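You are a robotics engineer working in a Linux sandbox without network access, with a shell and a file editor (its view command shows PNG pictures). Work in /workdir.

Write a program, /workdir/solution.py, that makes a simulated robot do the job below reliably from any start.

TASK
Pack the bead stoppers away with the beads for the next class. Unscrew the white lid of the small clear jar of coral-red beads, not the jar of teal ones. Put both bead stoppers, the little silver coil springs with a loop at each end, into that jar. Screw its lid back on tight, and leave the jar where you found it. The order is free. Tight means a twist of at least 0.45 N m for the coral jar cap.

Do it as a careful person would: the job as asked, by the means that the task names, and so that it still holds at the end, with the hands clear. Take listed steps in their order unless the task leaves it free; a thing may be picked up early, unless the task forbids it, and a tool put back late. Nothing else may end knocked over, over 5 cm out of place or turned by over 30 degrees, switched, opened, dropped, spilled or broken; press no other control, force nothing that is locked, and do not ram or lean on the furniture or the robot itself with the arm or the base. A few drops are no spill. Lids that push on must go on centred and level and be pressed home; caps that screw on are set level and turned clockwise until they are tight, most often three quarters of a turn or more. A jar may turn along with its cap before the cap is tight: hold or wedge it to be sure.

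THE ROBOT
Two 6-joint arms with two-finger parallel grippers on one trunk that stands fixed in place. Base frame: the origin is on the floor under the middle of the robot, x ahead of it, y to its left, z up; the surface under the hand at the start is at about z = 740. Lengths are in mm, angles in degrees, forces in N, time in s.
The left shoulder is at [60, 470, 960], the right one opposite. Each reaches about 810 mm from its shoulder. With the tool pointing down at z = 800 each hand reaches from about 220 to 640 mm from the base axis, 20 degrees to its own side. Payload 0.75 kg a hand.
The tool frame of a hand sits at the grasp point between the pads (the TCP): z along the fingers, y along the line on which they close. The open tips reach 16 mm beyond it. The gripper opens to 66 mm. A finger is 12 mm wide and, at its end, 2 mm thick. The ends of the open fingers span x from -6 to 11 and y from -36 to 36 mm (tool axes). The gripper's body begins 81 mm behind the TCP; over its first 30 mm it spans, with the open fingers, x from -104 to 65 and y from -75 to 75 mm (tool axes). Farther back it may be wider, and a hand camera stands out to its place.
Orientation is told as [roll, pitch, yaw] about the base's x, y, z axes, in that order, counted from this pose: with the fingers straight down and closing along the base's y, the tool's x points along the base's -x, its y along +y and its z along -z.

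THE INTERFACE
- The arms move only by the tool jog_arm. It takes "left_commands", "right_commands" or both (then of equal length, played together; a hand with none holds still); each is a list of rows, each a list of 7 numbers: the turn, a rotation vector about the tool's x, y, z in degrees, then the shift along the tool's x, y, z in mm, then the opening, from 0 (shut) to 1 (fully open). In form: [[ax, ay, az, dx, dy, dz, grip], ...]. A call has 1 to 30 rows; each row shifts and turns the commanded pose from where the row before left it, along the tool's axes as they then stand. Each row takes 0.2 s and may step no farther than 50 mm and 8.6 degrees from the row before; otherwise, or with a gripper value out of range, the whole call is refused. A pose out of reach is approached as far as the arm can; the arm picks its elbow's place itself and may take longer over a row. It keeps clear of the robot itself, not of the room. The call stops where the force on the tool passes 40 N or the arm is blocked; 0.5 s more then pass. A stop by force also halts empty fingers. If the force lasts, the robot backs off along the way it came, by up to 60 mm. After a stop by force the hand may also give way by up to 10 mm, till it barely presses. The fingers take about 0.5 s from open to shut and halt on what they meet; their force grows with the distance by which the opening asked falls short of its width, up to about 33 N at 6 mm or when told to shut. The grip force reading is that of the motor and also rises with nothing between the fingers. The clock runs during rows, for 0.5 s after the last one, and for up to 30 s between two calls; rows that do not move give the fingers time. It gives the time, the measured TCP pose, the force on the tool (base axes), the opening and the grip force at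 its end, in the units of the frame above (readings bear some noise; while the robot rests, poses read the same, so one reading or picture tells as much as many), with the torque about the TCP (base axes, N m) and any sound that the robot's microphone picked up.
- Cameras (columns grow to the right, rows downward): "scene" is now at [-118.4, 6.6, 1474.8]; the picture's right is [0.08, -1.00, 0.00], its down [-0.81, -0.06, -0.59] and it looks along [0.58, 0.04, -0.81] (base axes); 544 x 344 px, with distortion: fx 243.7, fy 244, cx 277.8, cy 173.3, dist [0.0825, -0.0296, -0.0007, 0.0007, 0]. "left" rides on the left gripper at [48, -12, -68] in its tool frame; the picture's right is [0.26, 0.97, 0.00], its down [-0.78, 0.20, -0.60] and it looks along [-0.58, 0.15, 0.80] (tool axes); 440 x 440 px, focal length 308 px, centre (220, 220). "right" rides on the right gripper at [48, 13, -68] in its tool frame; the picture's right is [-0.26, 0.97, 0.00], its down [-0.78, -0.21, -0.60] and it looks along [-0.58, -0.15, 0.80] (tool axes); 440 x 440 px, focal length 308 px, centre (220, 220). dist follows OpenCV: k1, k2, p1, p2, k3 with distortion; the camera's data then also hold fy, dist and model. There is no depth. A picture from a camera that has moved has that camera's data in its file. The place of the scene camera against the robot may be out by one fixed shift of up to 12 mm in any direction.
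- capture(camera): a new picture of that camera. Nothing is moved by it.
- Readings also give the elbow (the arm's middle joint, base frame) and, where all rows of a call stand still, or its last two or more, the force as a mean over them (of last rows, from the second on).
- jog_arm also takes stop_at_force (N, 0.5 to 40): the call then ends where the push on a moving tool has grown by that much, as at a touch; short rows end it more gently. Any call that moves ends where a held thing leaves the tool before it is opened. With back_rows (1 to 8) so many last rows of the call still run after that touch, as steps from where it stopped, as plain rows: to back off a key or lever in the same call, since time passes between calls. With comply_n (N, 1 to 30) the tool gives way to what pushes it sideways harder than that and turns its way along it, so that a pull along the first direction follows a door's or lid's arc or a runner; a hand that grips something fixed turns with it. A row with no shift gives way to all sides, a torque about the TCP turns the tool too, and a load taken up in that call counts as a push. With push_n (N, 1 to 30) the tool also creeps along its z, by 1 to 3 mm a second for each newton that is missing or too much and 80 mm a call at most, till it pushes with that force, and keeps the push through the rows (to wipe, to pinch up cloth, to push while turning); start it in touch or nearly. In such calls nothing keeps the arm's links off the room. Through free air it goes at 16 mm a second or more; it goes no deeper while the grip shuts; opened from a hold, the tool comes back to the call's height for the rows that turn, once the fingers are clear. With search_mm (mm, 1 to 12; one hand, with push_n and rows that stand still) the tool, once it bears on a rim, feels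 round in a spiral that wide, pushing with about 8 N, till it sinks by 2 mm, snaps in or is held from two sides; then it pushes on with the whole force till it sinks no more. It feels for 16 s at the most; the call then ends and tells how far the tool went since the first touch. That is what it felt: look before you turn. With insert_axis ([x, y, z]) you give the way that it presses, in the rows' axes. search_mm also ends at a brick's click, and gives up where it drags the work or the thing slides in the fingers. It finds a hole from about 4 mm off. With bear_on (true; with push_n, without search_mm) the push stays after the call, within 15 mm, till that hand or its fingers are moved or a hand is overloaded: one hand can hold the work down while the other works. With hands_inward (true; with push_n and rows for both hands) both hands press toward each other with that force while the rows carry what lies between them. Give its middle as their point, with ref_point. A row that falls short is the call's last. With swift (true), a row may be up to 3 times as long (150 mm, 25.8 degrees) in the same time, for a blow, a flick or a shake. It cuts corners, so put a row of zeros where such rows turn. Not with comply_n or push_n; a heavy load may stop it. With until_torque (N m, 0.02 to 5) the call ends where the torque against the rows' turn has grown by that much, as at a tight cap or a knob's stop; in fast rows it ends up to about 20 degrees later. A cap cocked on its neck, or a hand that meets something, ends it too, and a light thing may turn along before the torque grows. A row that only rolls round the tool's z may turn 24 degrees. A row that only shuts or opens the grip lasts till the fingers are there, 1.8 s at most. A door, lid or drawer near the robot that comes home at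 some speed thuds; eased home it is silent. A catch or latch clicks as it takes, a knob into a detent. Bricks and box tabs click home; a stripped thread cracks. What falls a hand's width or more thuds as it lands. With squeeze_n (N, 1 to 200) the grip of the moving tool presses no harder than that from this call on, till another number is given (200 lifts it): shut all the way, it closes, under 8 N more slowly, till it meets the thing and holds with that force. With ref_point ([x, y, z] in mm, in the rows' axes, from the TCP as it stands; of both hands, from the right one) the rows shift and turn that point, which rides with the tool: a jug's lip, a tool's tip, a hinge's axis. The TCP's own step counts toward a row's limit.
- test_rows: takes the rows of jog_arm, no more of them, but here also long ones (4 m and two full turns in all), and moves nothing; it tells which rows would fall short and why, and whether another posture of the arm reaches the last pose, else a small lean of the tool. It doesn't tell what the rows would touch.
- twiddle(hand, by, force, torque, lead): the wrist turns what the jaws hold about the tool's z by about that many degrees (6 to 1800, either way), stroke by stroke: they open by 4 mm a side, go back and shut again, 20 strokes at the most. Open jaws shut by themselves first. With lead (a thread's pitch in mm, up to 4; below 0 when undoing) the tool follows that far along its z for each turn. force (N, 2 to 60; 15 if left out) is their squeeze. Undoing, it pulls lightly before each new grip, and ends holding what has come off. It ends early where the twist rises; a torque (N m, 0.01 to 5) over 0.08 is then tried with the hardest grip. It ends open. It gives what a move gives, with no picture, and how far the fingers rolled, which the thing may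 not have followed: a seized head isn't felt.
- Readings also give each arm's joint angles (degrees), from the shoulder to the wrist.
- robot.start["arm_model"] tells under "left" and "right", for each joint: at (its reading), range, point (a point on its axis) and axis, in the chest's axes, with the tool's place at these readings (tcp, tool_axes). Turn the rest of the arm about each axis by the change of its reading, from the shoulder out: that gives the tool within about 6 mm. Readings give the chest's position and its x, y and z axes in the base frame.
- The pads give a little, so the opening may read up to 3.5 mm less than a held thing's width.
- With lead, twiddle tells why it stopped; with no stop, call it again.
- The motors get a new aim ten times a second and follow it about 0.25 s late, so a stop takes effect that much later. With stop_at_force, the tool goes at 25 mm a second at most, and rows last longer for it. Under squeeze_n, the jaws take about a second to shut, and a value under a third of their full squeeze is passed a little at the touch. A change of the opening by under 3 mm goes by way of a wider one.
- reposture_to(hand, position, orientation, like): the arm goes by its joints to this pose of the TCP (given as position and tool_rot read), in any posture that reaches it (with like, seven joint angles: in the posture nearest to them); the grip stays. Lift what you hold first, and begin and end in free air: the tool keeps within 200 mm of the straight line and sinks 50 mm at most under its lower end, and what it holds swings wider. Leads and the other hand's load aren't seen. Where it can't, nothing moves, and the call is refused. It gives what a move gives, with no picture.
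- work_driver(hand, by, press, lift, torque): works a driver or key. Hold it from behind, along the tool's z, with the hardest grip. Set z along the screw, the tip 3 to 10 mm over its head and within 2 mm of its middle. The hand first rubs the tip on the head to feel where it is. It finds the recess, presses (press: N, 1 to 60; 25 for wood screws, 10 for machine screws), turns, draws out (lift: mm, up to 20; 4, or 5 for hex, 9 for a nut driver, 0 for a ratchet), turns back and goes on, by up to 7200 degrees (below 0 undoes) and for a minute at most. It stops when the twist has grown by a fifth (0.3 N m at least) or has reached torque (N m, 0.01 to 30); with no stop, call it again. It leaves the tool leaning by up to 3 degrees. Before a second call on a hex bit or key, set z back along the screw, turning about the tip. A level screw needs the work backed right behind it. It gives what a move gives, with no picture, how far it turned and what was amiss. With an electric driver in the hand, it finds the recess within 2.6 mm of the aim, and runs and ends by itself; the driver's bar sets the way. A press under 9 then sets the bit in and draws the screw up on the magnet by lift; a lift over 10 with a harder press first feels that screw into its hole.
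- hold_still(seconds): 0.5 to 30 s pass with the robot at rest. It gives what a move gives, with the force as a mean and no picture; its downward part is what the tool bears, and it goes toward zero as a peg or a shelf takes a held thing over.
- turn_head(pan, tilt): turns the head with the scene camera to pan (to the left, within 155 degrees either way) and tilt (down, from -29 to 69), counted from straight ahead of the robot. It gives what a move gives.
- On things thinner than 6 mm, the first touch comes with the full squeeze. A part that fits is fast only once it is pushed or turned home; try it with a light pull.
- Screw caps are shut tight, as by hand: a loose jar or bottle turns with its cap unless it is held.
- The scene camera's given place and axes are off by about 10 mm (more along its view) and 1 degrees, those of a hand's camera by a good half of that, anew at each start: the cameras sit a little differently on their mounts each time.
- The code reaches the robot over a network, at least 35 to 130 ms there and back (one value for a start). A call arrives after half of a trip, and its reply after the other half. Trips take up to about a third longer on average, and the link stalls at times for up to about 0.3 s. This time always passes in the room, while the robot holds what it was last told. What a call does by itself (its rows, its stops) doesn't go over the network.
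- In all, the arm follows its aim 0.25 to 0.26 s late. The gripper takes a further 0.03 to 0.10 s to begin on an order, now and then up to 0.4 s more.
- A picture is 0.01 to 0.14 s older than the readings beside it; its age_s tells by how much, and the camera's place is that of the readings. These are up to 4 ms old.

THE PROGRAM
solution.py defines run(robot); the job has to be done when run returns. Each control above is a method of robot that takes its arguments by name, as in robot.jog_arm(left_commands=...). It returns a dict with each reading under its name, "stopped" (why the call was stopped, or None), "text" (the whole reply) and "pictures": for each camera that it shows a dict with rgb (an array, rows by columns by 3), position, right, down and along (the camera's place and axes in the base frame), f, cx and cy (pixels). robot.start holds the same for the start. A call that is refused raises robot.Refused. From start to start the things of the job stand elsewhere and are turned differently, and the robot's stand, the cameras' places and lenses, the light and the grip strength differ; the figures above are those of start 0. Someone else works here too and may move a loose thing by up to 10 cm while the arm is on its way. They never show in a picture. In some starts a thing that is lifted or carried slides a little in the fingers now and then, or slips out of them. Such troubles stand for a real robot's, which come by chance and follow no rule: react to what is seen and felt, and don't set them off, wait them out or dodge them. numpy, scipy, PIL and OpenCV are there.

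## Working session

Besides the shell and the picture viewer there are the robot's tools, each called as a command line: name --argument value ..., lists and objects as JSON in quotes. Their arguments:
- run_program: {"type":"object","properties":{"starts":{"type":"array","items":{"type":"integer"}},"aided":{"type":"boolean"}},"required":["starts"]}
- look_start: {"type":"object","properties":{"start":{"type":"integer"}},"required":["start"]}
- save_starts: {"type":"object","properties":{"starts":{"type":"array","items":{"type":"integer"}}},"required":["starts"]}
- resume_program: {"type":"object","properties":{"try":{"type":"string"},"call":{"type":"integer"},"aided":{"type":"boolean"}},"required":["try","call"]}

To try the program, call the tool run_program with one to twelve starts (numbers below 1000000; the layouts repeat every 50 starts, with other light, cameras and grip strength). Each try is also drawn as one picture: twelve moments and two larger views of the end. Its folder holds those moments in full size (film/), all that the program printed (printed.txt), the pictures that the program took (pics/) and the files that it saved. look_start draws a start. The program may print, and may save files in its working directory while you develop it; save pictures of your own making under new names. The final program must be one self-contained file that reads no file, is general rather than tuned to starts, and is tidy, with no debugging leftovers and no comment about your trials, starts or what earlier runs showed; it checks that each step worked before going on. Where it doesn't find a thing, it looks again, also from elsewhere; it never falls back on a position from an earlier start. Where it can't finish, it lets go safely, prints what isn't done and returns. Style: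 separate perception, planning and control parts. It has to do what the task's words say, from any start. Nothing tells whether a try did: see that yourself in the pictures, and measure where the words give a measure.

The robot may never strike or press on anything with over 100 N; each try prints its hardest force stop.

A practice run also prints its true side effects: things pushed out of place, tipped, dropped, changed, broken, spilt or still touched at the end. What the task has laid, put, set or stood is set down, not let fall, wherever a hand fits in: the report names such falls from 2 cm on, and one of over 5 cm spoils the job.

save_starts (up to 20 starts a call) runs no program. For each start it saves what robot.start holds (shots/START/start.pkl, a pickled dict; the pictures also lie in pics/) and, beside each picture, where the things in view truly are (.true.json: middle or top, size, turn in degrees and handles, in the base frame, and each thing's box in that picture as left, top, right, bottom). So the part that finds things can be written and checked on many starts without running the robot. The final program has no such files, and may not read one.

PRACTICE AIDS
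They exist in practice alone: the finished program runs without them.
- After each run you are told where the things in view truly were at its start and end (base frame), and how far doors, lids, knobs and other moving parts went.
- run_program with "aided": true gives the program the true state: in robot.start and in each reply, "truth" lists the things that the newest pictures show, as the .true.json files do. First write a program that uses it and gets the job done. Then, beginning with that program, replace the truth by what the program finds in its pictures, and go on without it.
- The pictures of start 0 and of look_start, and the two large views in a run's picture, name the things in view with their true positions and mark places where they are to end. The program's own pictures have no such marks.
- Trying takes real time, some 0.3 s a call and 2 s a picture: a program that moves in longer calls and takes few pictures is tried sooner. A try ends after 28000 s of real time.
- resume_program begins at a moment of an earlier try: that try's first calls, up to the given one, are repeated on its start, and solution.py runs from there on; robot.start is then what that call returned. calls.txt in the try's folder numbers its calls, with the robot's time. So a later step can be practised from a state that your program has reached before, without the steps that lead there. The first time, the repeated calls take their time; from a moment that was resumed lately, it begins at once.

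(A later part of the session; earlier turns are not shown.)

```bash
cd /workdir && md5sum solution.py final_v15.py && wc -l solution.py && ls runs | tail -40 && for d in runs/06[89]_start* runs/070_start*; do echo "$d repost=$(grep -c reposture_to $d/calls.txt) calls=$(wc -l < $d/calls.txt) printed: $(tr '\n' '|' < $d/printed.txt | cut -c1-200)"; done
```

```text
53a07e30d8079a1bf0f209515440458f  solution.py
53a07e30d8079a1bf0f209515440458f  final_v15.py
1907 solution.py
068_start22
068_start31
068_start37
068_start4
068_start43
068_start48
068_start9
069_start237
069_start238
069_start239
069_start240
069_start241
069_start242
069_start244
069_start245
069_start246
069_start248
069_start385
069_start435
070_start249
070_start250
070_start251
070_start252
070_start253
070_start254
070_start255
070_start256
070_start257
070_start258
070_start259
070_start260
071_start250
072_start0
072_start15
072_start22
072_start31
072_start38
072_start4
072_start43
072_start9
runs/068_start15 repost=10 calls=246 printed: drop 0 ([8, 159, -91], 26, 0) left views 20+4 jar moved 0|drop 1 ([-15, 91, -91], -6, 0) left views 24+4 jar moved 0|drop 2 ([-67, 57, -91], -178, 0) left views 28+4 jar moved 0|drop 3 ([-50, 58, -91]
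runs/068_start22 repost=10 calls=257 printed: drop 0 ([-47, 147, -91], -61, 0) left views 19+4 jar moved 0|drop 1 ([-45, 103, -91], -62, 0) left views 23+4 jar moved 0|drop 2 ([-111, 14, -92], -8, 133) left views 27+4 jar moved 0|drop 3 ([-52, 12
runs/068_start31 repost=9 calls=312 printed: drop 0 ([31, 156, -88], 64, 90) left views 22+4 jar moved 0|drop 1 ([42, 48, -91], 121, 0) LOST views 26+22 jar moved 0|drop 2 ([-27, 99, -91], -74, 0) left views 52+4 jar moved 0|drop 3 ([-47, 79, -9
runs/068_start37 repost=11 calls=304 printed: drop 0 ([-39, 85, -91], -122, 0) left views 20+4 jar moved 0|drop 1 ([-43, 85, -91], -136, 0) left views 24+6 jar moved 0|drop 2 ([-50, 80, -91], 132, 180) left views 30+4 jar moved 0|drop 3 ([-237, -
runs/068_start4 repost=11 calls=317 printed: drop 0 ([1, 180, -91], -133, 0) left views 19+4 jar moved 0|drop 1 ([1, 111, -91], -76, 0) left views 23+4 jar moved 0|drop 2 ([-21, 94, -91], -70, 0) left views 27+4 jar moved 0|drop 3 ([-49, 79, -91
runs/068_start43 repost=9 calls=243 printed: drop 0 ([21, 184, -91], -21, 0) left views 19+4 jar moved 0|drop 1 ([7, 138, -91], -23, 0) left views 23+4 jar moved 0|drop 2 ([-13, 103, -91], -40, 0) left views 27+4 jar moved 0|drop 3 ([-18, 111, -
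runs/068_start48 repost=10 calls=297 printed: drop 0 ([-15, 170, -91], -150, 0) left views 20+4 jar moved 0|drop 1 ([-25, 151, -91], -113, 0) left views 24+4 jar moved 0|drop 2 ([-50, 112, -91], 111, 180) left views 28+4 jar moved 0|drop 3 ([-44,
runs/068_start9 repost=9 calls=281 printed: drop 0 ([-33, 226, -91], -61, 0) left views 23+6 jar moved 0|drop 1 ([-41, 111, -91], -64, 0) left views 29+4 jar moved 0|drop 2 ([-44, 72, -91], -70, 0) left views 33+4 jar moved 0|drop 3 ([-33, 42, 
runs/069_start237 repost=5 calls=218 printed: Both stoppers are in the jar and its lid is tight.|
runs/069_start238 repost=4 calls=228 printed: Both stoppers are in the jar and its lid is tight.|
runs/069_start239 repost=4 calls=176 printed: Both stoppers are in the jar and its lid is tight.|
runs/069_start240 repost=4 calls=191 printed: Both stoppers are in the jar and its lid is tight.|
runs/069_start241 repost=4 calls=191 printed: Both stoppers are in the jar and its lid is tight.|
runs/069_start242 repost=4 calls=171 printed: Both stoppers are in the jar and its lid is tight.|
runs/069_start244 repost=4 calls=219 printed: Both stoppers are in the jar and its lid is tight.|
runs/069_start245 repost=4 calls=192 printed: Both stoppers are in the jar and its lid is tight.|
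runs/069_start246 repost=4 calls=193 printed: Both stoppers are in the jar and its lid is tight.|
runs/069_start248 repost=4 calls=176 printed: Both stoppers are in the jar and its lid is tight.|
runs/069_start385 repost=5 calls=206 printed: Both stoppers are in the jar and its lid is tight.|
runs/069_start435 repost=4 calls=219 printed: Both stoppers are in the jar and its lid is tight.|
runs/070_start249 repost=4 calls=178 printed: Both stoppers are in the jar and its lid is tight.|
runs/070_start250 repost=6 calls=222 printed: Not done: 1 of 2 stoppers were not seen to go into the jar.|
runs/070_start251 repost=4 calls=168 printed: Both stoppers are in the jar and its lid is tight.|
runs/070_start252 repost=4 calls=183 printed: Both stoppers are in the jar and its lid is tight.|
runs/070_start253 repost=4 calls=189 printed: Both stoppers are in the jar and its lid is tight.|
runs/070_start254 repost=4 calls=184 printed: Both stoppers are in the jar and its lid is tight.|
runs/070_start255 repost=4 calls=179 printed: Both stoppers are in the jar and its lid is tight.|
runs/070_start256 repost=4 calls=211 printed: Both stoppers are in the jar and its lid is tight.|
runs/070_start257 repost=4 calls=176 printed: Both stoppers are in the jar and its lid is tight.|
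runs/070_start258 repost=5 calls=251 printed: Both stoppers are in the jar and its lid is tight.|
runs/070_start259 repost=6 calls=222 printed: Both stoppers are in the jar and its lid is tight.|
runs/070_start260 repost=4 calls=189 printed: Both stoppers are in the jar and its lid is tight.|
```

```bash
cd /workdir && wc -l src/*.py && cat src/50_task.py
```

```text
  192 src/10_head.py
  355 src/20_perception.py
  154 src/25_stoppers.py
  195 src/30_planning.py
  277 src/40_control.py
  734 src/50_task.py
 1907 total


# ---------------------------------------------------------------------------------------------------------------------
# The job
# ---------------------------------------------------------------------------------------------------------------------

STOPPER_COUNT = 2
THREAD_PITCH, THREAD_TURN = 3.5, 255.0
SEATED_HEIGHT = 3.5                     # of a lid that rests on the neck, over its place when closed
TIGHT_TORQUE, TORQUE_MARGIN = 0.45, 0.15        # the margin is for the wrist's friction, which grows with the load
SNUG_TORQUE, AIMED_TORQUE = 0.3, 0.76
EDGE_ON_AREA, PLAIN_AREA = 50.0, 150.0  # square mm that a stopper in the jar covers: at the least, and beyond doubt


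class LostSight(Failure):
    """A thing is not where it was last seen."""


class Mark:
    """The middle of the closed lid as an arm finds it in one posture, with the hand's lean there."""

    def __init__(self, arm, centre):
        self.arm, self.centre, self.lean = arm, centre, arm.lean

    def recall(self, drift=0.0):
        self.arm.lean = self.lean
        return self.centre + drift


def see_lid(arm, guess, spread):
    """The lid near the guess; if it doesn't show, the hand backs off a little and looks again."""
    lid = find_lid(arm.look(), guess, spread)
    if lid is None:
        lid = find_lid(arm.look(), guess, spread + 15, tilt_spread=8)
    if lid is None and not arm.holding:
        arm.move(arm.pose.advanced(-15), step=8)
        lid = find_lid(arm.look(), guess, spread + 15)
    if lid is None:
        raise LostSight(f"the {arm.side} camera doesn't find the lid")
    return lid


def count_near(point, places):
    return sum(np.linalg.norm(point - place) < 30 for place in places)


def attempt(step, undo, times=3):
    """Run step; where it loses sight of something, undo it and start it afresh."""
    for times_left in reversed(range(times)):
        try:
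            return step()
        except LostSight:
            undo()
            if not times_left:
                raise


class Jar:
    """Finding, holding, opening and closing the jar."""

    def __init__(self, rig, left, right):
        self.rig, self.left, self.right = rig, left, right
        self.front = self.side = self.mouth = self.top = None       # marks for the four postures at the jar
        self.front_pose = self.release_pitch = None                 # the left hand's stand-off; its slant at the mouth
        self.seat = None                                            # the closed lid, in the holding left hand's frame
        self.seat_over_beads = None                                 # the way from the beads to there
        self.home = None                                            # where the right hand first found the lid
        self.drift = np.zeros(3)                                    # how far the jar has moved since it was marked
        self.lid_state = "untouched"

    @property
    def centre(self):
        return self.top.centre + self.drift

    def centre_in(self, view):
        """The middle of the closed lid as that view has it, if it shows the beads; else as the right hand found it."""
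        beads = locate_beads(view, self.centre - UP * BEADS_UNDER_LID, 45)
        return self.centre if beads is None else beads + UP * BEADS_UNDER_LID

    # --- Finding it --------------------------------------------------------------------------------------------------

    def guesses(self):
        """Places where the lid may be: where it was, then by the head's camera, then by a sweep of the left hand."""
        def within_reach(view):
            places = [place + UP * BEADS_UNDER_LID for place, _ in coral_patches(view, LID_Z - BEADS_UNDER_LID)]
            return [place for place in places if np.linalg.norm(place - left.kinematics.shoulder) < 850 and
                    np.linalg.norm(place - right.kinematics.shoulder) < 700]

        left, right = self.left, self.right
        if self.home is not None:
            yield self.home
        yield from within_reach(self.rig.scene_view())
        for pan in (-20, 10):
            self.rig.call("turn_head", pan=pan, tilt=55)
            yield from within_reach(self.rig.scene_view())
        for point in plan_survey((330, 470), (-200, 0, 200), LID_Z, left.pose.p):
            right.stand_aside(point)
            view = left.look_at(point, 300)
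            yield from within_reach(view) if view else []

    def find(self):
        """Find coral beads under a white lid with the left camera; gives roughly the lid's middle."""
        for guess in self.guesses():
            self.right.stand_aside(guess)
            view = self.left.look_at(guess - UP * 20, 230)
            beads = view and locate_beads(view, guess - UP * BEADS_UNDER_LID, 150)
            if beads is not None and is_white(view, Lid(beads + UP * BEADS_UNDER_LID)):
                return beads + UP * BEADS_UNDER_LID
        raise Failure("the jar of coral beads wasn't found")

    def mark_front(self, guess):
        """Note where the jar is for the stand-off from which the left camera will watch it."""
        left = self.left
        self.front_pose = plan_view(left.kinematics, left.mount, guess - UP * 30, 200)
        if self.front_pose is None:
            raise Failure("the jar is out of the left hand's reach")
        left.swing(self.front_pose)
        left.settle(self.front_pose, 3)
        beads = locate_beads(left.look(), guess - UP * BEADS_UNDER_LID, 60)
        if beads is None:
            raise LostSight("the left camera doesn't find the jar")
        self.front, self.drift = Mark(left, beads + UP * BEADS_UNDER_LID), np.zeros(3)

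    def mark_mouth(self, centre):
        """While the lid is on and easy to see, note where the jar is for the posture that will fill it. Where the lid
        doesn't stand out from what lies behind it, look from higher or lower."""
        left, places = self.left, list(IN_SIGHT)
        self.release_pitch = plan_release_pitch(left.kinematics, centre)
        for _ in range(7):
            left.swing(Pose.placing(places[0], centre, left.lean @ facing(left.kinematics, centre, self.release_pitch)))
            lid = find_lid(left.look(), Lid(centre), (6, 30, 2.5), tilt_spread=2)
            if lid is None:
                places.append(places.pop(0))
                continue
            expected, centre = centre, left.level_by(lid).centre
            if np.linalg.norm(centre - expected) < 5:
                self.mouth = Mark(left, centre)
                left.swing(self.front_pose)
                return
        left.swing(self.front_pose)
        raise LostSight("the left camera gets no clear view of the lid")

    def inspect(self):
        """See from the front where the open jar stands now; gives that view and where the beads are in it."""
        left = self.left
        expected = self.front.recall(self.drift) - UP * BEADS_UNDER_LID
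        for _ in range(3):
            pose = self.front_pose.shifted(self.drift)
            left.swing(pose)
            left.settle(pose, 2.5)
            view = left.look()
            beads = locate_beads(view, expected, 130)
            if beads is not None:
                surprise = np.linalg.norm(beads - expected)
                self.drift, expected = self.drift + beads - expected, beads
                if surprise < 8:
                    return view, beads
        raise Failure("the open jar is no longer in sight")

    # --- The left hand on the jar ------------------------------------------------------------------------------------

    def go_beside(self, centre):
        """Bring the left hand level with the jar, short of it; gives the lid as seen from there."""
        left = self.left
        grip = plan_jar_grip(left.kinematics, centre)
        left.swing(grip.advanced(-115).shifted(UP * 25))
        left.settle(grip.advanced(-80), 4)
        guess = nearest_beads(left.look(), centre - UP * BEADS_UNDER_LID) + UP * BEADS_UNDER_LID
        if np.linalg.norm(guess - centre) > 100:
            raise LostSight("the jar isn't in front of the left hand")
        left.settle(plan_jar_grip(left.kinematics, guess).advanced(-75), 8)
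        return left.level_by(see_lid(left, Lid(guess), 25))

    def hold_closed(self, centre):
        left = self.left
        lid = self.go_beside(centre)
        for back, within in ((24, 2.0), (0, 1.5)):
            left.settle(plan_jar_grip(left.kinematics, lid.centre).advanced(-back), within, step=12)
            lid = left.level_by(see_lid(left, lid, 7))
        self.clasp(lid.centre)
        self.seat = see_lid(left, lid, 5).seen_from(left.pose)
        self.side = Mark(left, left.pose.outward(self.seat.centre))
        beads = locate_beads_beside(left.look(), self.side.centre - UP * BEADS_UNDER_LID)
        self.seat_over_beads = None if beads is None else self.side.centre - beads

    def hold_open(self):
        left = self.left
        self.inspect()
        centre = self.side.recall(self.drift)
        grip = plan_jar_grip(left.kinematics, centre)
        left.swing(grip.advanced(-115).shifted(UP * 25))
        for back, within in ((65, 4.0), (24, 1.5)):
            left.settle(grip.advanced(-back), within)
        centre = self.centre_by_beads(centre)
        self.clasp(centre)
        self.note_seat(centre)

    def centre_by_beads(self, guess):
        """The middle of the closed lid, going by the beads before the left hand; the guess if they don't tell."""
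        if self.seat_over_beads is None:
            return guess
        beads = locate_beads_beside(self.left.look(), guess - self.seat_over_beads)
        return guess if beads is None else beads + self.seat_over_beads

    def note_seat(self, guess):
        """Note how high and how deep the jar lies in the left hand; sideways the fingers centre it."""
        centre = self.left.pose.inward(self.centre_by_beads(guess))
        self.seat = Lid([centre[0], self.seat.centre[1], centre[2]], self.seat.axis)

    def clasp(self, centre):
        left = self.left
        grip = plan_jar_grip(left.kinematics, centre)
        left.settle(grip, 1.3, step=8)
        if np.linalg.norm((left.pose.p - grip.p) * [1, 1, 0.6]) > 5:
            raise LostSight("the left hand doesn't get round the jar")
        left.set_grip(0)
        if abs(left.opening - 2 * JAR_RADIUS) > 7:
            raise LostSight("the left hand missed the jar")

    def unclasp(self):
        """If the left hand is beside the jar, open it and draw it back."""
        left = self.left
        held = left.pose
        if held.p[2] < LID_Z and held.R[2, 2] > -0.4:
            left.set_grip(FULL_OPENING)
            left.move(held.advanced(-65), step=12)
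            left.move(held.advanced(-115).shifted(UP * 50))

    # --- The right hand on the lid -----------------------------------------------------------------------------------

    def grip_lid(self, lid, roll):
        """Take the lid from above, with the wrist at that roll."""
        right = self.right
        if np.linalg.norm(right.pose.p - lid.centre) > 60:
            right.swing(Pose(lid.centre + UP * 70, facing(right.kinematics, lid.centre, 90)))
            lid = right.level_by(see_lid(right, lid, 35))
        right.roll(roll - right.joints[5], pace=20)
        for _ in range(3):
            right.settle(plan_lid_grip(right.pose, lid).advanced(-24), 2.0, step=10)
            lid = see_lid(right, lid, 10)
            grip = plan_lid_grip(right.pose, lid)
            right.settle(grip.advanced(-18), 1.2, step=5)
            right.move(grip, step=4, pressing=True)
            if right.pose.p[2] < grip.p[2] + 7:
                break
        else:
            raise LostSight("the right fingers land on top of the lid")
        lid = see_lid(right, lid, 6)
        right.settle(plan_lid_grip(right.pose, lid), 1.2)
        right.set_grip(0)
        if abs(right.opening - 2 * LID_RADIUS) > 5:
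            raise LostSight("the right hand missed the lid")
        return lid

    def let_go_of_lid(self, height):
        self.right.set_grip(FULL_OPENING)
        self.right.move(self.right.pose.advanced(-height), step=8)

    def regrip_lid(self, roll):
        lid = LID_IN_HAND.carried_by(self.right.pose)
        self.let_go_of_lid(20)
        attempt(lambda: self.grip_lid(lid, roll), undo=lambda: self.let_go_of_lid(20))

    def check_lid_held(self):
        if not self.right.holding:
            raise LostSight("the lid has slipped out of the right hand")

    def lid_in_hand(self):
        """The held lid in the right hand's frame."""
        right = self.right
        self.check_lid_held()
        lid = find_lid(right.look(), LID_IN_HAND.carried_by(right.pose), 12, tilt_spread=10)
        return lid.seen_from(right.pose) if lid else LID_IN_HAND

    def find_fallen_lid(self):
        """Look for the lid on the jar, then on the table under the right hand's way."""
        right, (x, y, _) = self.right, self.centre
        survey = plan_survey((x - 60, x + 80), (y - 130, y - 270, y - 410), TABLE_Z + LID_HEIGHT / 2, right.pose.p)
        for point in [self.centre, *survey]:
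            view = right.look_at(point, 250)
            lid = view and find_lid(view, Lid(point), (100, 100, 10), least_support=0.86)
            if lid:
                return lid
        raise Failure("the lid has slipped out of the right hand and wasn't found again")

    def regain_lid(self):
        """Take up the lid that has slipped out of the right hand, while the left one holds the jar."""
        right = self.right
        right.rise()
        right.set_grip(FULL_OPENING)
        lid = self.find_fallen_lid()
        on_jar = lid.centre[2] > LID_Z - 25
        if not on_jar and not can_take_lid(right.kinematics, lid.centre, self.centre):
            raise Failure("the lid has fallen where the right hand can't get at it")
        attempt(lambda: self.grip_lid(lid, -ROLL_RANGE if on_jar else 0), undo=lambda: self.let_go_of_lid(65))
        if on_jar:
            self.unscrew()
        right.rise()

    def lid_over_seat(self, height):
        """The place at that height over the closed lid's, and the held lid: as the left camera sees it, or else by the
        right hand's reckoning."""
        seat = self.seat.carried_by(self.left.pose)
        goal = Lid(seat.centre + seat.axis * height, seat.axis)
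        for spread, tilt_spread in ((12, 3), (22, 7)):
            lid = find_lid(self.left.look(), goal, spread, tilt_spread, least_support=0.68)
            if lid:
                return goal, lid
        lid = self.lid_in_hand().carried_by(self.right.pose)
        return goal, Lid(seat.centre + lid.centre - self.centre, lid.axis)

    def lid_lies_at(self, height, within):
        goal, lid = self.lid_over_seat(height)
        return abs(lid.centre[2] - goal.centre[2]) < within and angle_between(lid.axis, goal.axis) < 4
< truncated lines 322-427 >
...."""
        right = self.right
        right.move(right.pose.shifted(miss - UP * 11), step=2, pressing=True)
        if self.lid_lies_at(SEATED_HEIGHT, 2.0):
            return True
        self.check_lid_held()
        right.feel_round(search_width, push=7.0)
        return self.lid_lies_at(SEATED_HEIGHT, 2.0)

    def screw_on(self):
        """Turn the lid clockwise until it is tight; tells whether it went down straight."""
        right = self.right
        turned, drag = 0.0, 0.2
        while turned < 2.5 * THREAD_TURN:
            if right.joints[5] > ROLL_RANGE - 35:
                self.regrip_lid(-ROLL_RANGE)
            start = right.joints[5]
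            room, free = ROLL_RANGE - 25 - start, THREAD_TURN - 50 - turned
            if free > 10:
                stopped = right.roll(min(room, free), THREAD_PITCH, until_torque=0.35)
                drag = drag if stopped else np.clip(right.twist, 0.08, 0.3)
            else:
                stopped = right.roll(room, THREAD_PITCH, pace=3, until_torque=0.25)
            if stopped and self.tighten(SNUG_TORQUE, drag) > SNUG_TORQUE:
                if not self.lid_lies_at(0, 2.0):
                    return False
                if self.tighten(AIMED_TORQUE, drag) > TIGHT_TORQUE + TORQUE_MARGIN:
                    self.lid_state = "tight"
                    return True
                self.lid_state, turned = "shut, but not tight", turned + THREAD_TURN / 2
            turned += max(right.joints[5] - start, 10)
        return self.lid_state != "loose"

    def tighten(self, aim, drag):
        """Wind the wrist up degree by degree until the torque reaches aim or grows no more; gives the greatest torque
        beyond the wrist's own drag. The lid moves in jerks, so only the mean over three steps counts."""
        right = self.right
        twists, peak, steps_since_peak = [0.0, 0.0], 0.0, 0
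        while peak <= aim and steps_since_peak < 8 and len(twists) < 40 and right.joints[5] < ROLL_RANGE + 5:
            right.roll(1.0)
            twists.append(right.twist - drag)
            torque = np.mean(twists[-3:])
            peak, steps_since_peak = (torque, 0) if torque > peak else (peak, steps_since_peak + 1)
        return peak

    def put_home(self):
        """Let go of the closed jar, and set it back if it has strayed from where it was found."""
        right = self.right
        self.let_go_of_lid(25)
        self.unclasp()
        for _ in range(3):
            lid = see_lid(right, Lid(LID_IN_HAND.carried_by(right.pose.advanced(25)).centre), 12)
            self.drift = lid.centre - self.top.centre
            if np.linalg.norm((self.home - lid.centre)[:2]) < 5:
                break
            self.shift((self.home - self.grip_lid(lid, 0).centre) * [1, 1, 0])
            self.let_go_of_lid(25)
        self.let_go()

    def let_go(self):
        """Take both hands away from the jar."""
        if self.right.pose.p[2] < LID_Z + 50:
            self.let_go_of_lid(60)
        self.unclasp()


class Picker:
    """One hand's work on the table: finding stoppers, picking them up and laying things down."""

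    FAINT, CLEAR = 0.048, 0.065         # scores of a stopper from afar
    # On the way down: how far short of the stopper the hand looks, how exactly, how widely, and the least score
    CLOSE_LOOKS = ((STAND_OFF, 4.0, 35, 0.08), (26.0, 2.0, 10, 0.05), (HOVER, 1.5, 6, 0.04))

    def __init__(self, arm, other_arm, jar, survey_xs, survey_ys):
        self.arm, self.other_arm, self.jar = arm, other_arm, jar
        self.survey_xs, self.survey_ys = np.array(survey_xs), np.array(survey_ys)
        self.hints, self.examined, self.misses, self.given_up = [], [], [], []
        self.misjudged = None           # a stopper that lay otherwise than it seemed from afar, as seen from close by

    def look_at(self, point):
        self.other_arm.stand_aside(point)
        return self.arm.look_at(point, 270)

    def note(self, view, half_width=160):
        """Keep what may be stoppers on the table as hints; gives the clear ones that are still worth a try."""
        found = find_stoppers(view, view.sighted(TABLE_Z + COIL_RADIUS), half_width, self.FAINT)
        found = [stopper for stopper in found if not count_near(stopper.centre, self.given_up)]
        for stopper in found:
            if not count_near(stopper.centre, self.hints + (self.examined if stopper.score < self.CLEAR else [])):
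                self.hints.append(stopper.centre)
        return [stopper for stopper in found if stopper.score > self.CLEAR]

    def fetch(self):
        """Look at the hinted places, then all round the jar, and pick up the first stopper that can be had; gives its
        outline in the tool frame, or None."""
        jar = self.jar.centre
        survey = plan_survey(jar[0] + self.survey_xs, jar[1] + self.survey_ys, TABLE_Z, self.arm.pose.p)
        self.examined, self.misses = [], []
        for _ in range(25):
            if not self.hints and not survey:
                break
            point = (self.hints or survey).pop(0)
            self.examined.append(point)
            view = self.look_at(point)
            found = self.note(view) if view else []
            load = self.try_for(found[0], self.jar.centre_in(view)) if found else None
            if load is not None:
                return load
        return None

    def try_for(self, stopper, jar):
        """Pick the stopper up or else rake it nearer; gives what pick gives. If it stays on the table, it is noted for
        another try, or given up after several."""
        self.hints = [hint for hint in self.hints if not count_near(hint, [stopper.centre])]
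        if self.misjudged and count_near(self.misjudged.centre, [stopper.centre]):
            stopper, self.misjudged = Stopper(stopper.centre, self.misjudged.heading), None
        axes = plan_pick(self.arm.kinematics, stopper, jar)
        load = None if axes is None else self.pick(stopper, axes)
        if load is None:
            place = self.rake(stopper, jar) if axes is None else stopper.centre
            self.misses.append(place)
            if count_near(place, self.misses) < 4:
                self.hints.insert(0, place)
            else:
                self.given_up.append(place)
        return load

    def pick(self, stopper, axes):
        """Pinch the stopper across its coil and lift it; gives its outline in the tool frame, or None."""
        arm, load = self.arm, None
        stopper = self.pinch(stopper, axes)
        if stopper and arm.holding and arm.opening < 18:
            load = load_in_hand(Pose([*arm.pose.p[:2], pick_pose(stopper, axes).p[2]], arm.pose.R), stopper)
        elif stopper:
            arm.set_grip(PICK_OPENING)
        arm.rise(CARRY_Z)
        if load is None or not arm.holding:
            arm.rise()
            arm.set_grip(FULL_OPENING)
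            return None
        return load

    def pinch(self, stopper, axes):
        """Come down to the stopper picture by picture, set the fingertips on the table and close them; gives the
        stopper as last seen, or None if it is gone or lies another way."""
        arm = self.arm
        self.go_over(stopper, axes)
        for look in self.CLOSE_LOOKS:
            heading, stopper = stopper.heading, self.look_closely(stopper, axes, *look)
            if stopper is None or abs(wrapped(stopper.heading - heading, 180)) > 35:
                self.misjudged = stopper
                return None
            axes = turn(UP * wrapped(stopper.heading - heading, 180)) @ axes
            if arm.opening > PICK_OPENING + 5:
                arm.set_grip(PICK_OPENING)
        self.come_down(pick_pose(stopper, axes))
        arm.shut_softly()
        return stopper

    def rake(self, stopper, jar):
        """Push a stopper that can't be picked up as it lies along the table; gives where to look for it."""
        arm, place = self.arm, stopper.centre
        plan = plan_rake(arm.kinematics, stopper, jar)
        if plan is None:
            return place
        axes, direction = plan
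        self.go_over(stopper, axes)
        stopper = self.look_closely(stopper, axes, *self.CLOSE_LOOKS[0])
        if stopper:
            arm.set_grip(RAKE_OPENING)
            self.come_down(pick_pose(stopper, axes).shifted(-RAKE_RUN_UP * direction))
            arm.wipe((RAKE_RUN_UP + RAKE_LENGTH) * direction)
            place = place + RAKE_LENGTH * direction
        arm.rise()
        arm.set_grip(FULL_OPENING)
        return place

    def go_over(self, stopper, axes):
        self.other_arm.stand_aside(stopper.centre)
        self.arm.swing(at_travel_height(stand_off(pick_pose(stopper, axes), STAND_OFF)))

    def look_closely(self, stopper, axes, distance, within, spread, least_score):
        self.arm.settle(stand_off(pick_pose(stopper, axes), distance), within, step=max(12, distance / 3), tries=4)
        return track_stopper(self.arm.look(), stopper, spread, least_score)

    def come_down(self, pose):
        """Set the fingertips on the table at that pose."""
        self.arm.settle(stand_off(pose, HOVER), 1.4, step=8, tries=4)
        self.arm.move(pose, step=4, pressing=True)
        self.arm.touch_down()

    def lay_down(self, toward):
        """Lay what the hand holds on bare table beside the jar, on the side toward that point; gives the place."""
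        arm, jar = self.arm, self.jar.centre
        place = np.r_[jar[:2] + 170 * unit((toward - jar)[:2]), TABLE_Z + COIL_RADIUS]
        arm.rise()
        view = self.look_at(place)
        spot = view and Stopper(find_bare_spot(view, place, 40), bearing(place - arm.kinematics.shoulder))
        axes = spot and plan_pick(arm.kinematics, spot, jar)
        if axes is None:
            raise Failure(f"the {arm.side} hand finds no place for what it holds")
        pose = pick_pose(spot, axes)
        arm.swing(at_travel_height(pose))
        arm.settle(pose.shifted(UP * 28), 4)
        arm.move(pose.shifted(UP * 16), step=4, pressing=True)
        arm.touch_down(rows=9)
        arm.set_grip(arm.opening + 16)
        arm.rise()
        arm.set_grip(FULL_OPENING)
        return spot.centre


class Job:
    """The whole job: the left hand packs, and the right one passes over what the left one can't pick up."""

    def __init__(self, robot):
        rig = Rig(robot)
        self.left, self.right = Arm(rig, "left"), Arm(rig, "right")
        self.jar = Jar(rig, self.left, self.right)
        self.packer = Picker(self.left, self.right, self.jar, (-70, 80), (360, 200, 40, -120))
        self.helper = Picker(self.right, self.left, self.jar, (-60, 100), (100, -60, -220))
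        self.packed = 0

    def do(self):
        for arm in (self.left, self.right):
            arm.renew_aim()
            arm.calibrate_camera()
        self.packer.note(self.left.look(), half_width=220)
        for rounds_left in reversed(range(3)):
            self.jar.open()
            more_in_reach = self.pack()
            self.jar.close()
            if self.packed == STOPPER_COUNT or not rounds_left or not (more_in_reach or self.pass_over()):
                return

    def pack(self):
        """Put stoppers into the open jar; tells whether it had to stop with some still within the left hand's reach."""
        contents = self.jar.inspect()
        for _ in range(4 * STOPPER_COUNT):
            load = self.packer.fetch()
            if load is None:
                return False
            let_go = any(self.left.holding and self.put_in(load) for _ in range(3))
            if self.left.holding:
                self.packer.hints.insert(0, self.packer.lay_down(self.left.kinematics.shoulder))
                return True
            self.left.set_grip(FULL_OPENING)
            before, contents = contents, self.jar.inspect()
            self.packed += changed_area(before, contents) > (EDGE_ON_AREA if let_go else PLAIN_AREA)
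            if self.packed == STOPPER_COUNT:
                return False
        return True

    def put_in(self, load):
        """Lower the stopper into the jar's mouth and let it go there; tells whether it got that far."""
        arm, jar = self.left, self.jar
        arm.carry_low(jar.front_pose.shifted(jar.drift), jar.centre)
        jar.inspect()
        opening = max(arm.opening + 7, 20.0)
        mouth = jar.mouth.recall(jar.drift) + UP * RIM_OVER_LID
        pose = plan_release(mouth, arm.lean @ facing(arm.kinematics, mouth, jar.release_pitch), load, opening)
        if not arm.holding or not reaches(arm.kinematics, arm.as_read(pose), stretch=0.985):
            return False
        arm.swing(pose.shifted(UP * 52))
        arm.move(pose.shifted(UP * 34), step=8)
        if arm.settle(pose.shifted(UP * 18), 2.0, step=8, tries=4):
            arm.settle(pose, 2.5, step=5, tries=4)
        arrived = arm.holding and np.linalg.norm((arm.pose.p - pose.p) * [1, 1, 0.4]) < 6
        if arrived:
            arm.set_grip(opening)
        arm.move(Pose([*arm.pose.p[:2], pose.p[2] + 35], arm.pose.R), step=8)
        return arrived

    def pass_over(self):
        """With the jar closed, lay a stopper where the left hand can have it; tells whether there was one."""
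        self.left.swing_joints(self.left.rest_joints)
        self.helper.hints, self.helper.given_up = self.packer.given_up, []
        for _ in range(3):
            if self.helper.fetch() is None:
                return False
            place = self.helper.lay_down(self.left.kinematics.shoulder)
            view = self.helper.look_at(place)
            if view and any(np.linalg.norm(found.centre - place) < 60 for found in self.helper.note(view)):
                self.packer.hints, self.packer.given_up = [place], []
                return True
        return False

    def wind_down(self):
        """Put down whatever is held and take the hands clear."""
        self.jar.unclasp()
        if self.left.holding:
            self.packer.lay_down(self.left.kinematics.shoulder)
        self.left.rise()
        if self.right.holding and (self.jar.lid_state == "off" or self.right.opening < LID_RADIUS):
            self.left.swing_joints(self.left.rest_joints)
            self.helper.lay_down(self.right.kinematics.shoulder)
        self.jar.let_go()

    def undone(self):
        """What is left of the job, in words."""
        things = [] if self.jar.lid_state == "tight" else [f"the lid is {self.jar.lid_state}"]
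        if self.packed < STOPPER_COUNT:
            things.append(f"{STOPPER_COUNT - self.packed} of {STOPPER_COUNT} stoppers were not seen to go into the jar")
        return things


def run(robot):
    job = Job(robot)
    for step in (job.do, job.wind_down):
        try:
            step()
        except Exception as trouble:                # whatever went wrong, the hands still have to let go
            print(f"Stopped: {trouble}.")
    undone = job.undone()
    print(f"Not done: {'; '.join(undone)}." if undone else "Both stoppers are in the jar and its lid is tight.")
```

```bash
cd /workdir && ls runs/070_start258 && ls runs/070_start258/pics | wc -l && sed -n 1,12p runs/070_start258/calls.txt | cut -c1-220; for s in 256 258 259; do echo == $s; grep -n -i -E "thud|left the tool|leaves|slip|stopped|sound" runs/070_start$s/calls.txt | cut -c1-220 | head -20; done; cat dev/sheet.py
```

```text
calls.txt
film
film.png
pics
printed.txt
solution.py
108
1 0.8 s reposture_to
2 1.7 s reposture_to
3 2.0 s capture
4 4.3 s capture
5 7.2 s jog_arm
6 10.9 s jog_arm
7 11.0 s capture
8 15.2 s jog_arm
9 16.8 s jog_arm
10 16.9 s capture
11 18.3 s jog_arm
12 18.4 s capture
== 256
== 258
== 259
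import sys, glob, os, cv2, numpy as np
d, lo, hi, cols, size = sys.argv[1], int(sys.argv[2]), int(sys.argv[3]), int(sys.argv[4]), int(sys.argv[5])
ims=[]
for f in sorted(glob.glob(d+'/pics/*.png')):
    n=int(os.path.basename(f).split('_')[0])
    if lo<=n<=hi:
        im=cv2.resize(cv2.imread(f),(size,size),interpolation=cv2.INTER_AREA)
        cv2.putText(im,os.path.basename(f)[:-4],(3,14),0,0.5,(255,0,0),2); ims.append(im)
while len(ims)%cols: ims.append(np.zeros_like(ims[0]))
cv2.imwrite(sys.argv[6] if len(sys.argv)>6 else '/workdir/pics/m.png', np.vstack([np.hstack(ims[i:i+cols]) for i in range(0,len(ims),cols)]))
```

```bash
cd /workdir && python3 dev/sheet.py runs/070_start258 50 200 10 170 pics/a.png && python3 dev/sheet.py runs/070_start259 50 190 10 170 pics/b.png && python3 dev/sheet.py runs/070_start256 0 190 10 170 pics/c.png
```

```text
(no output)
```

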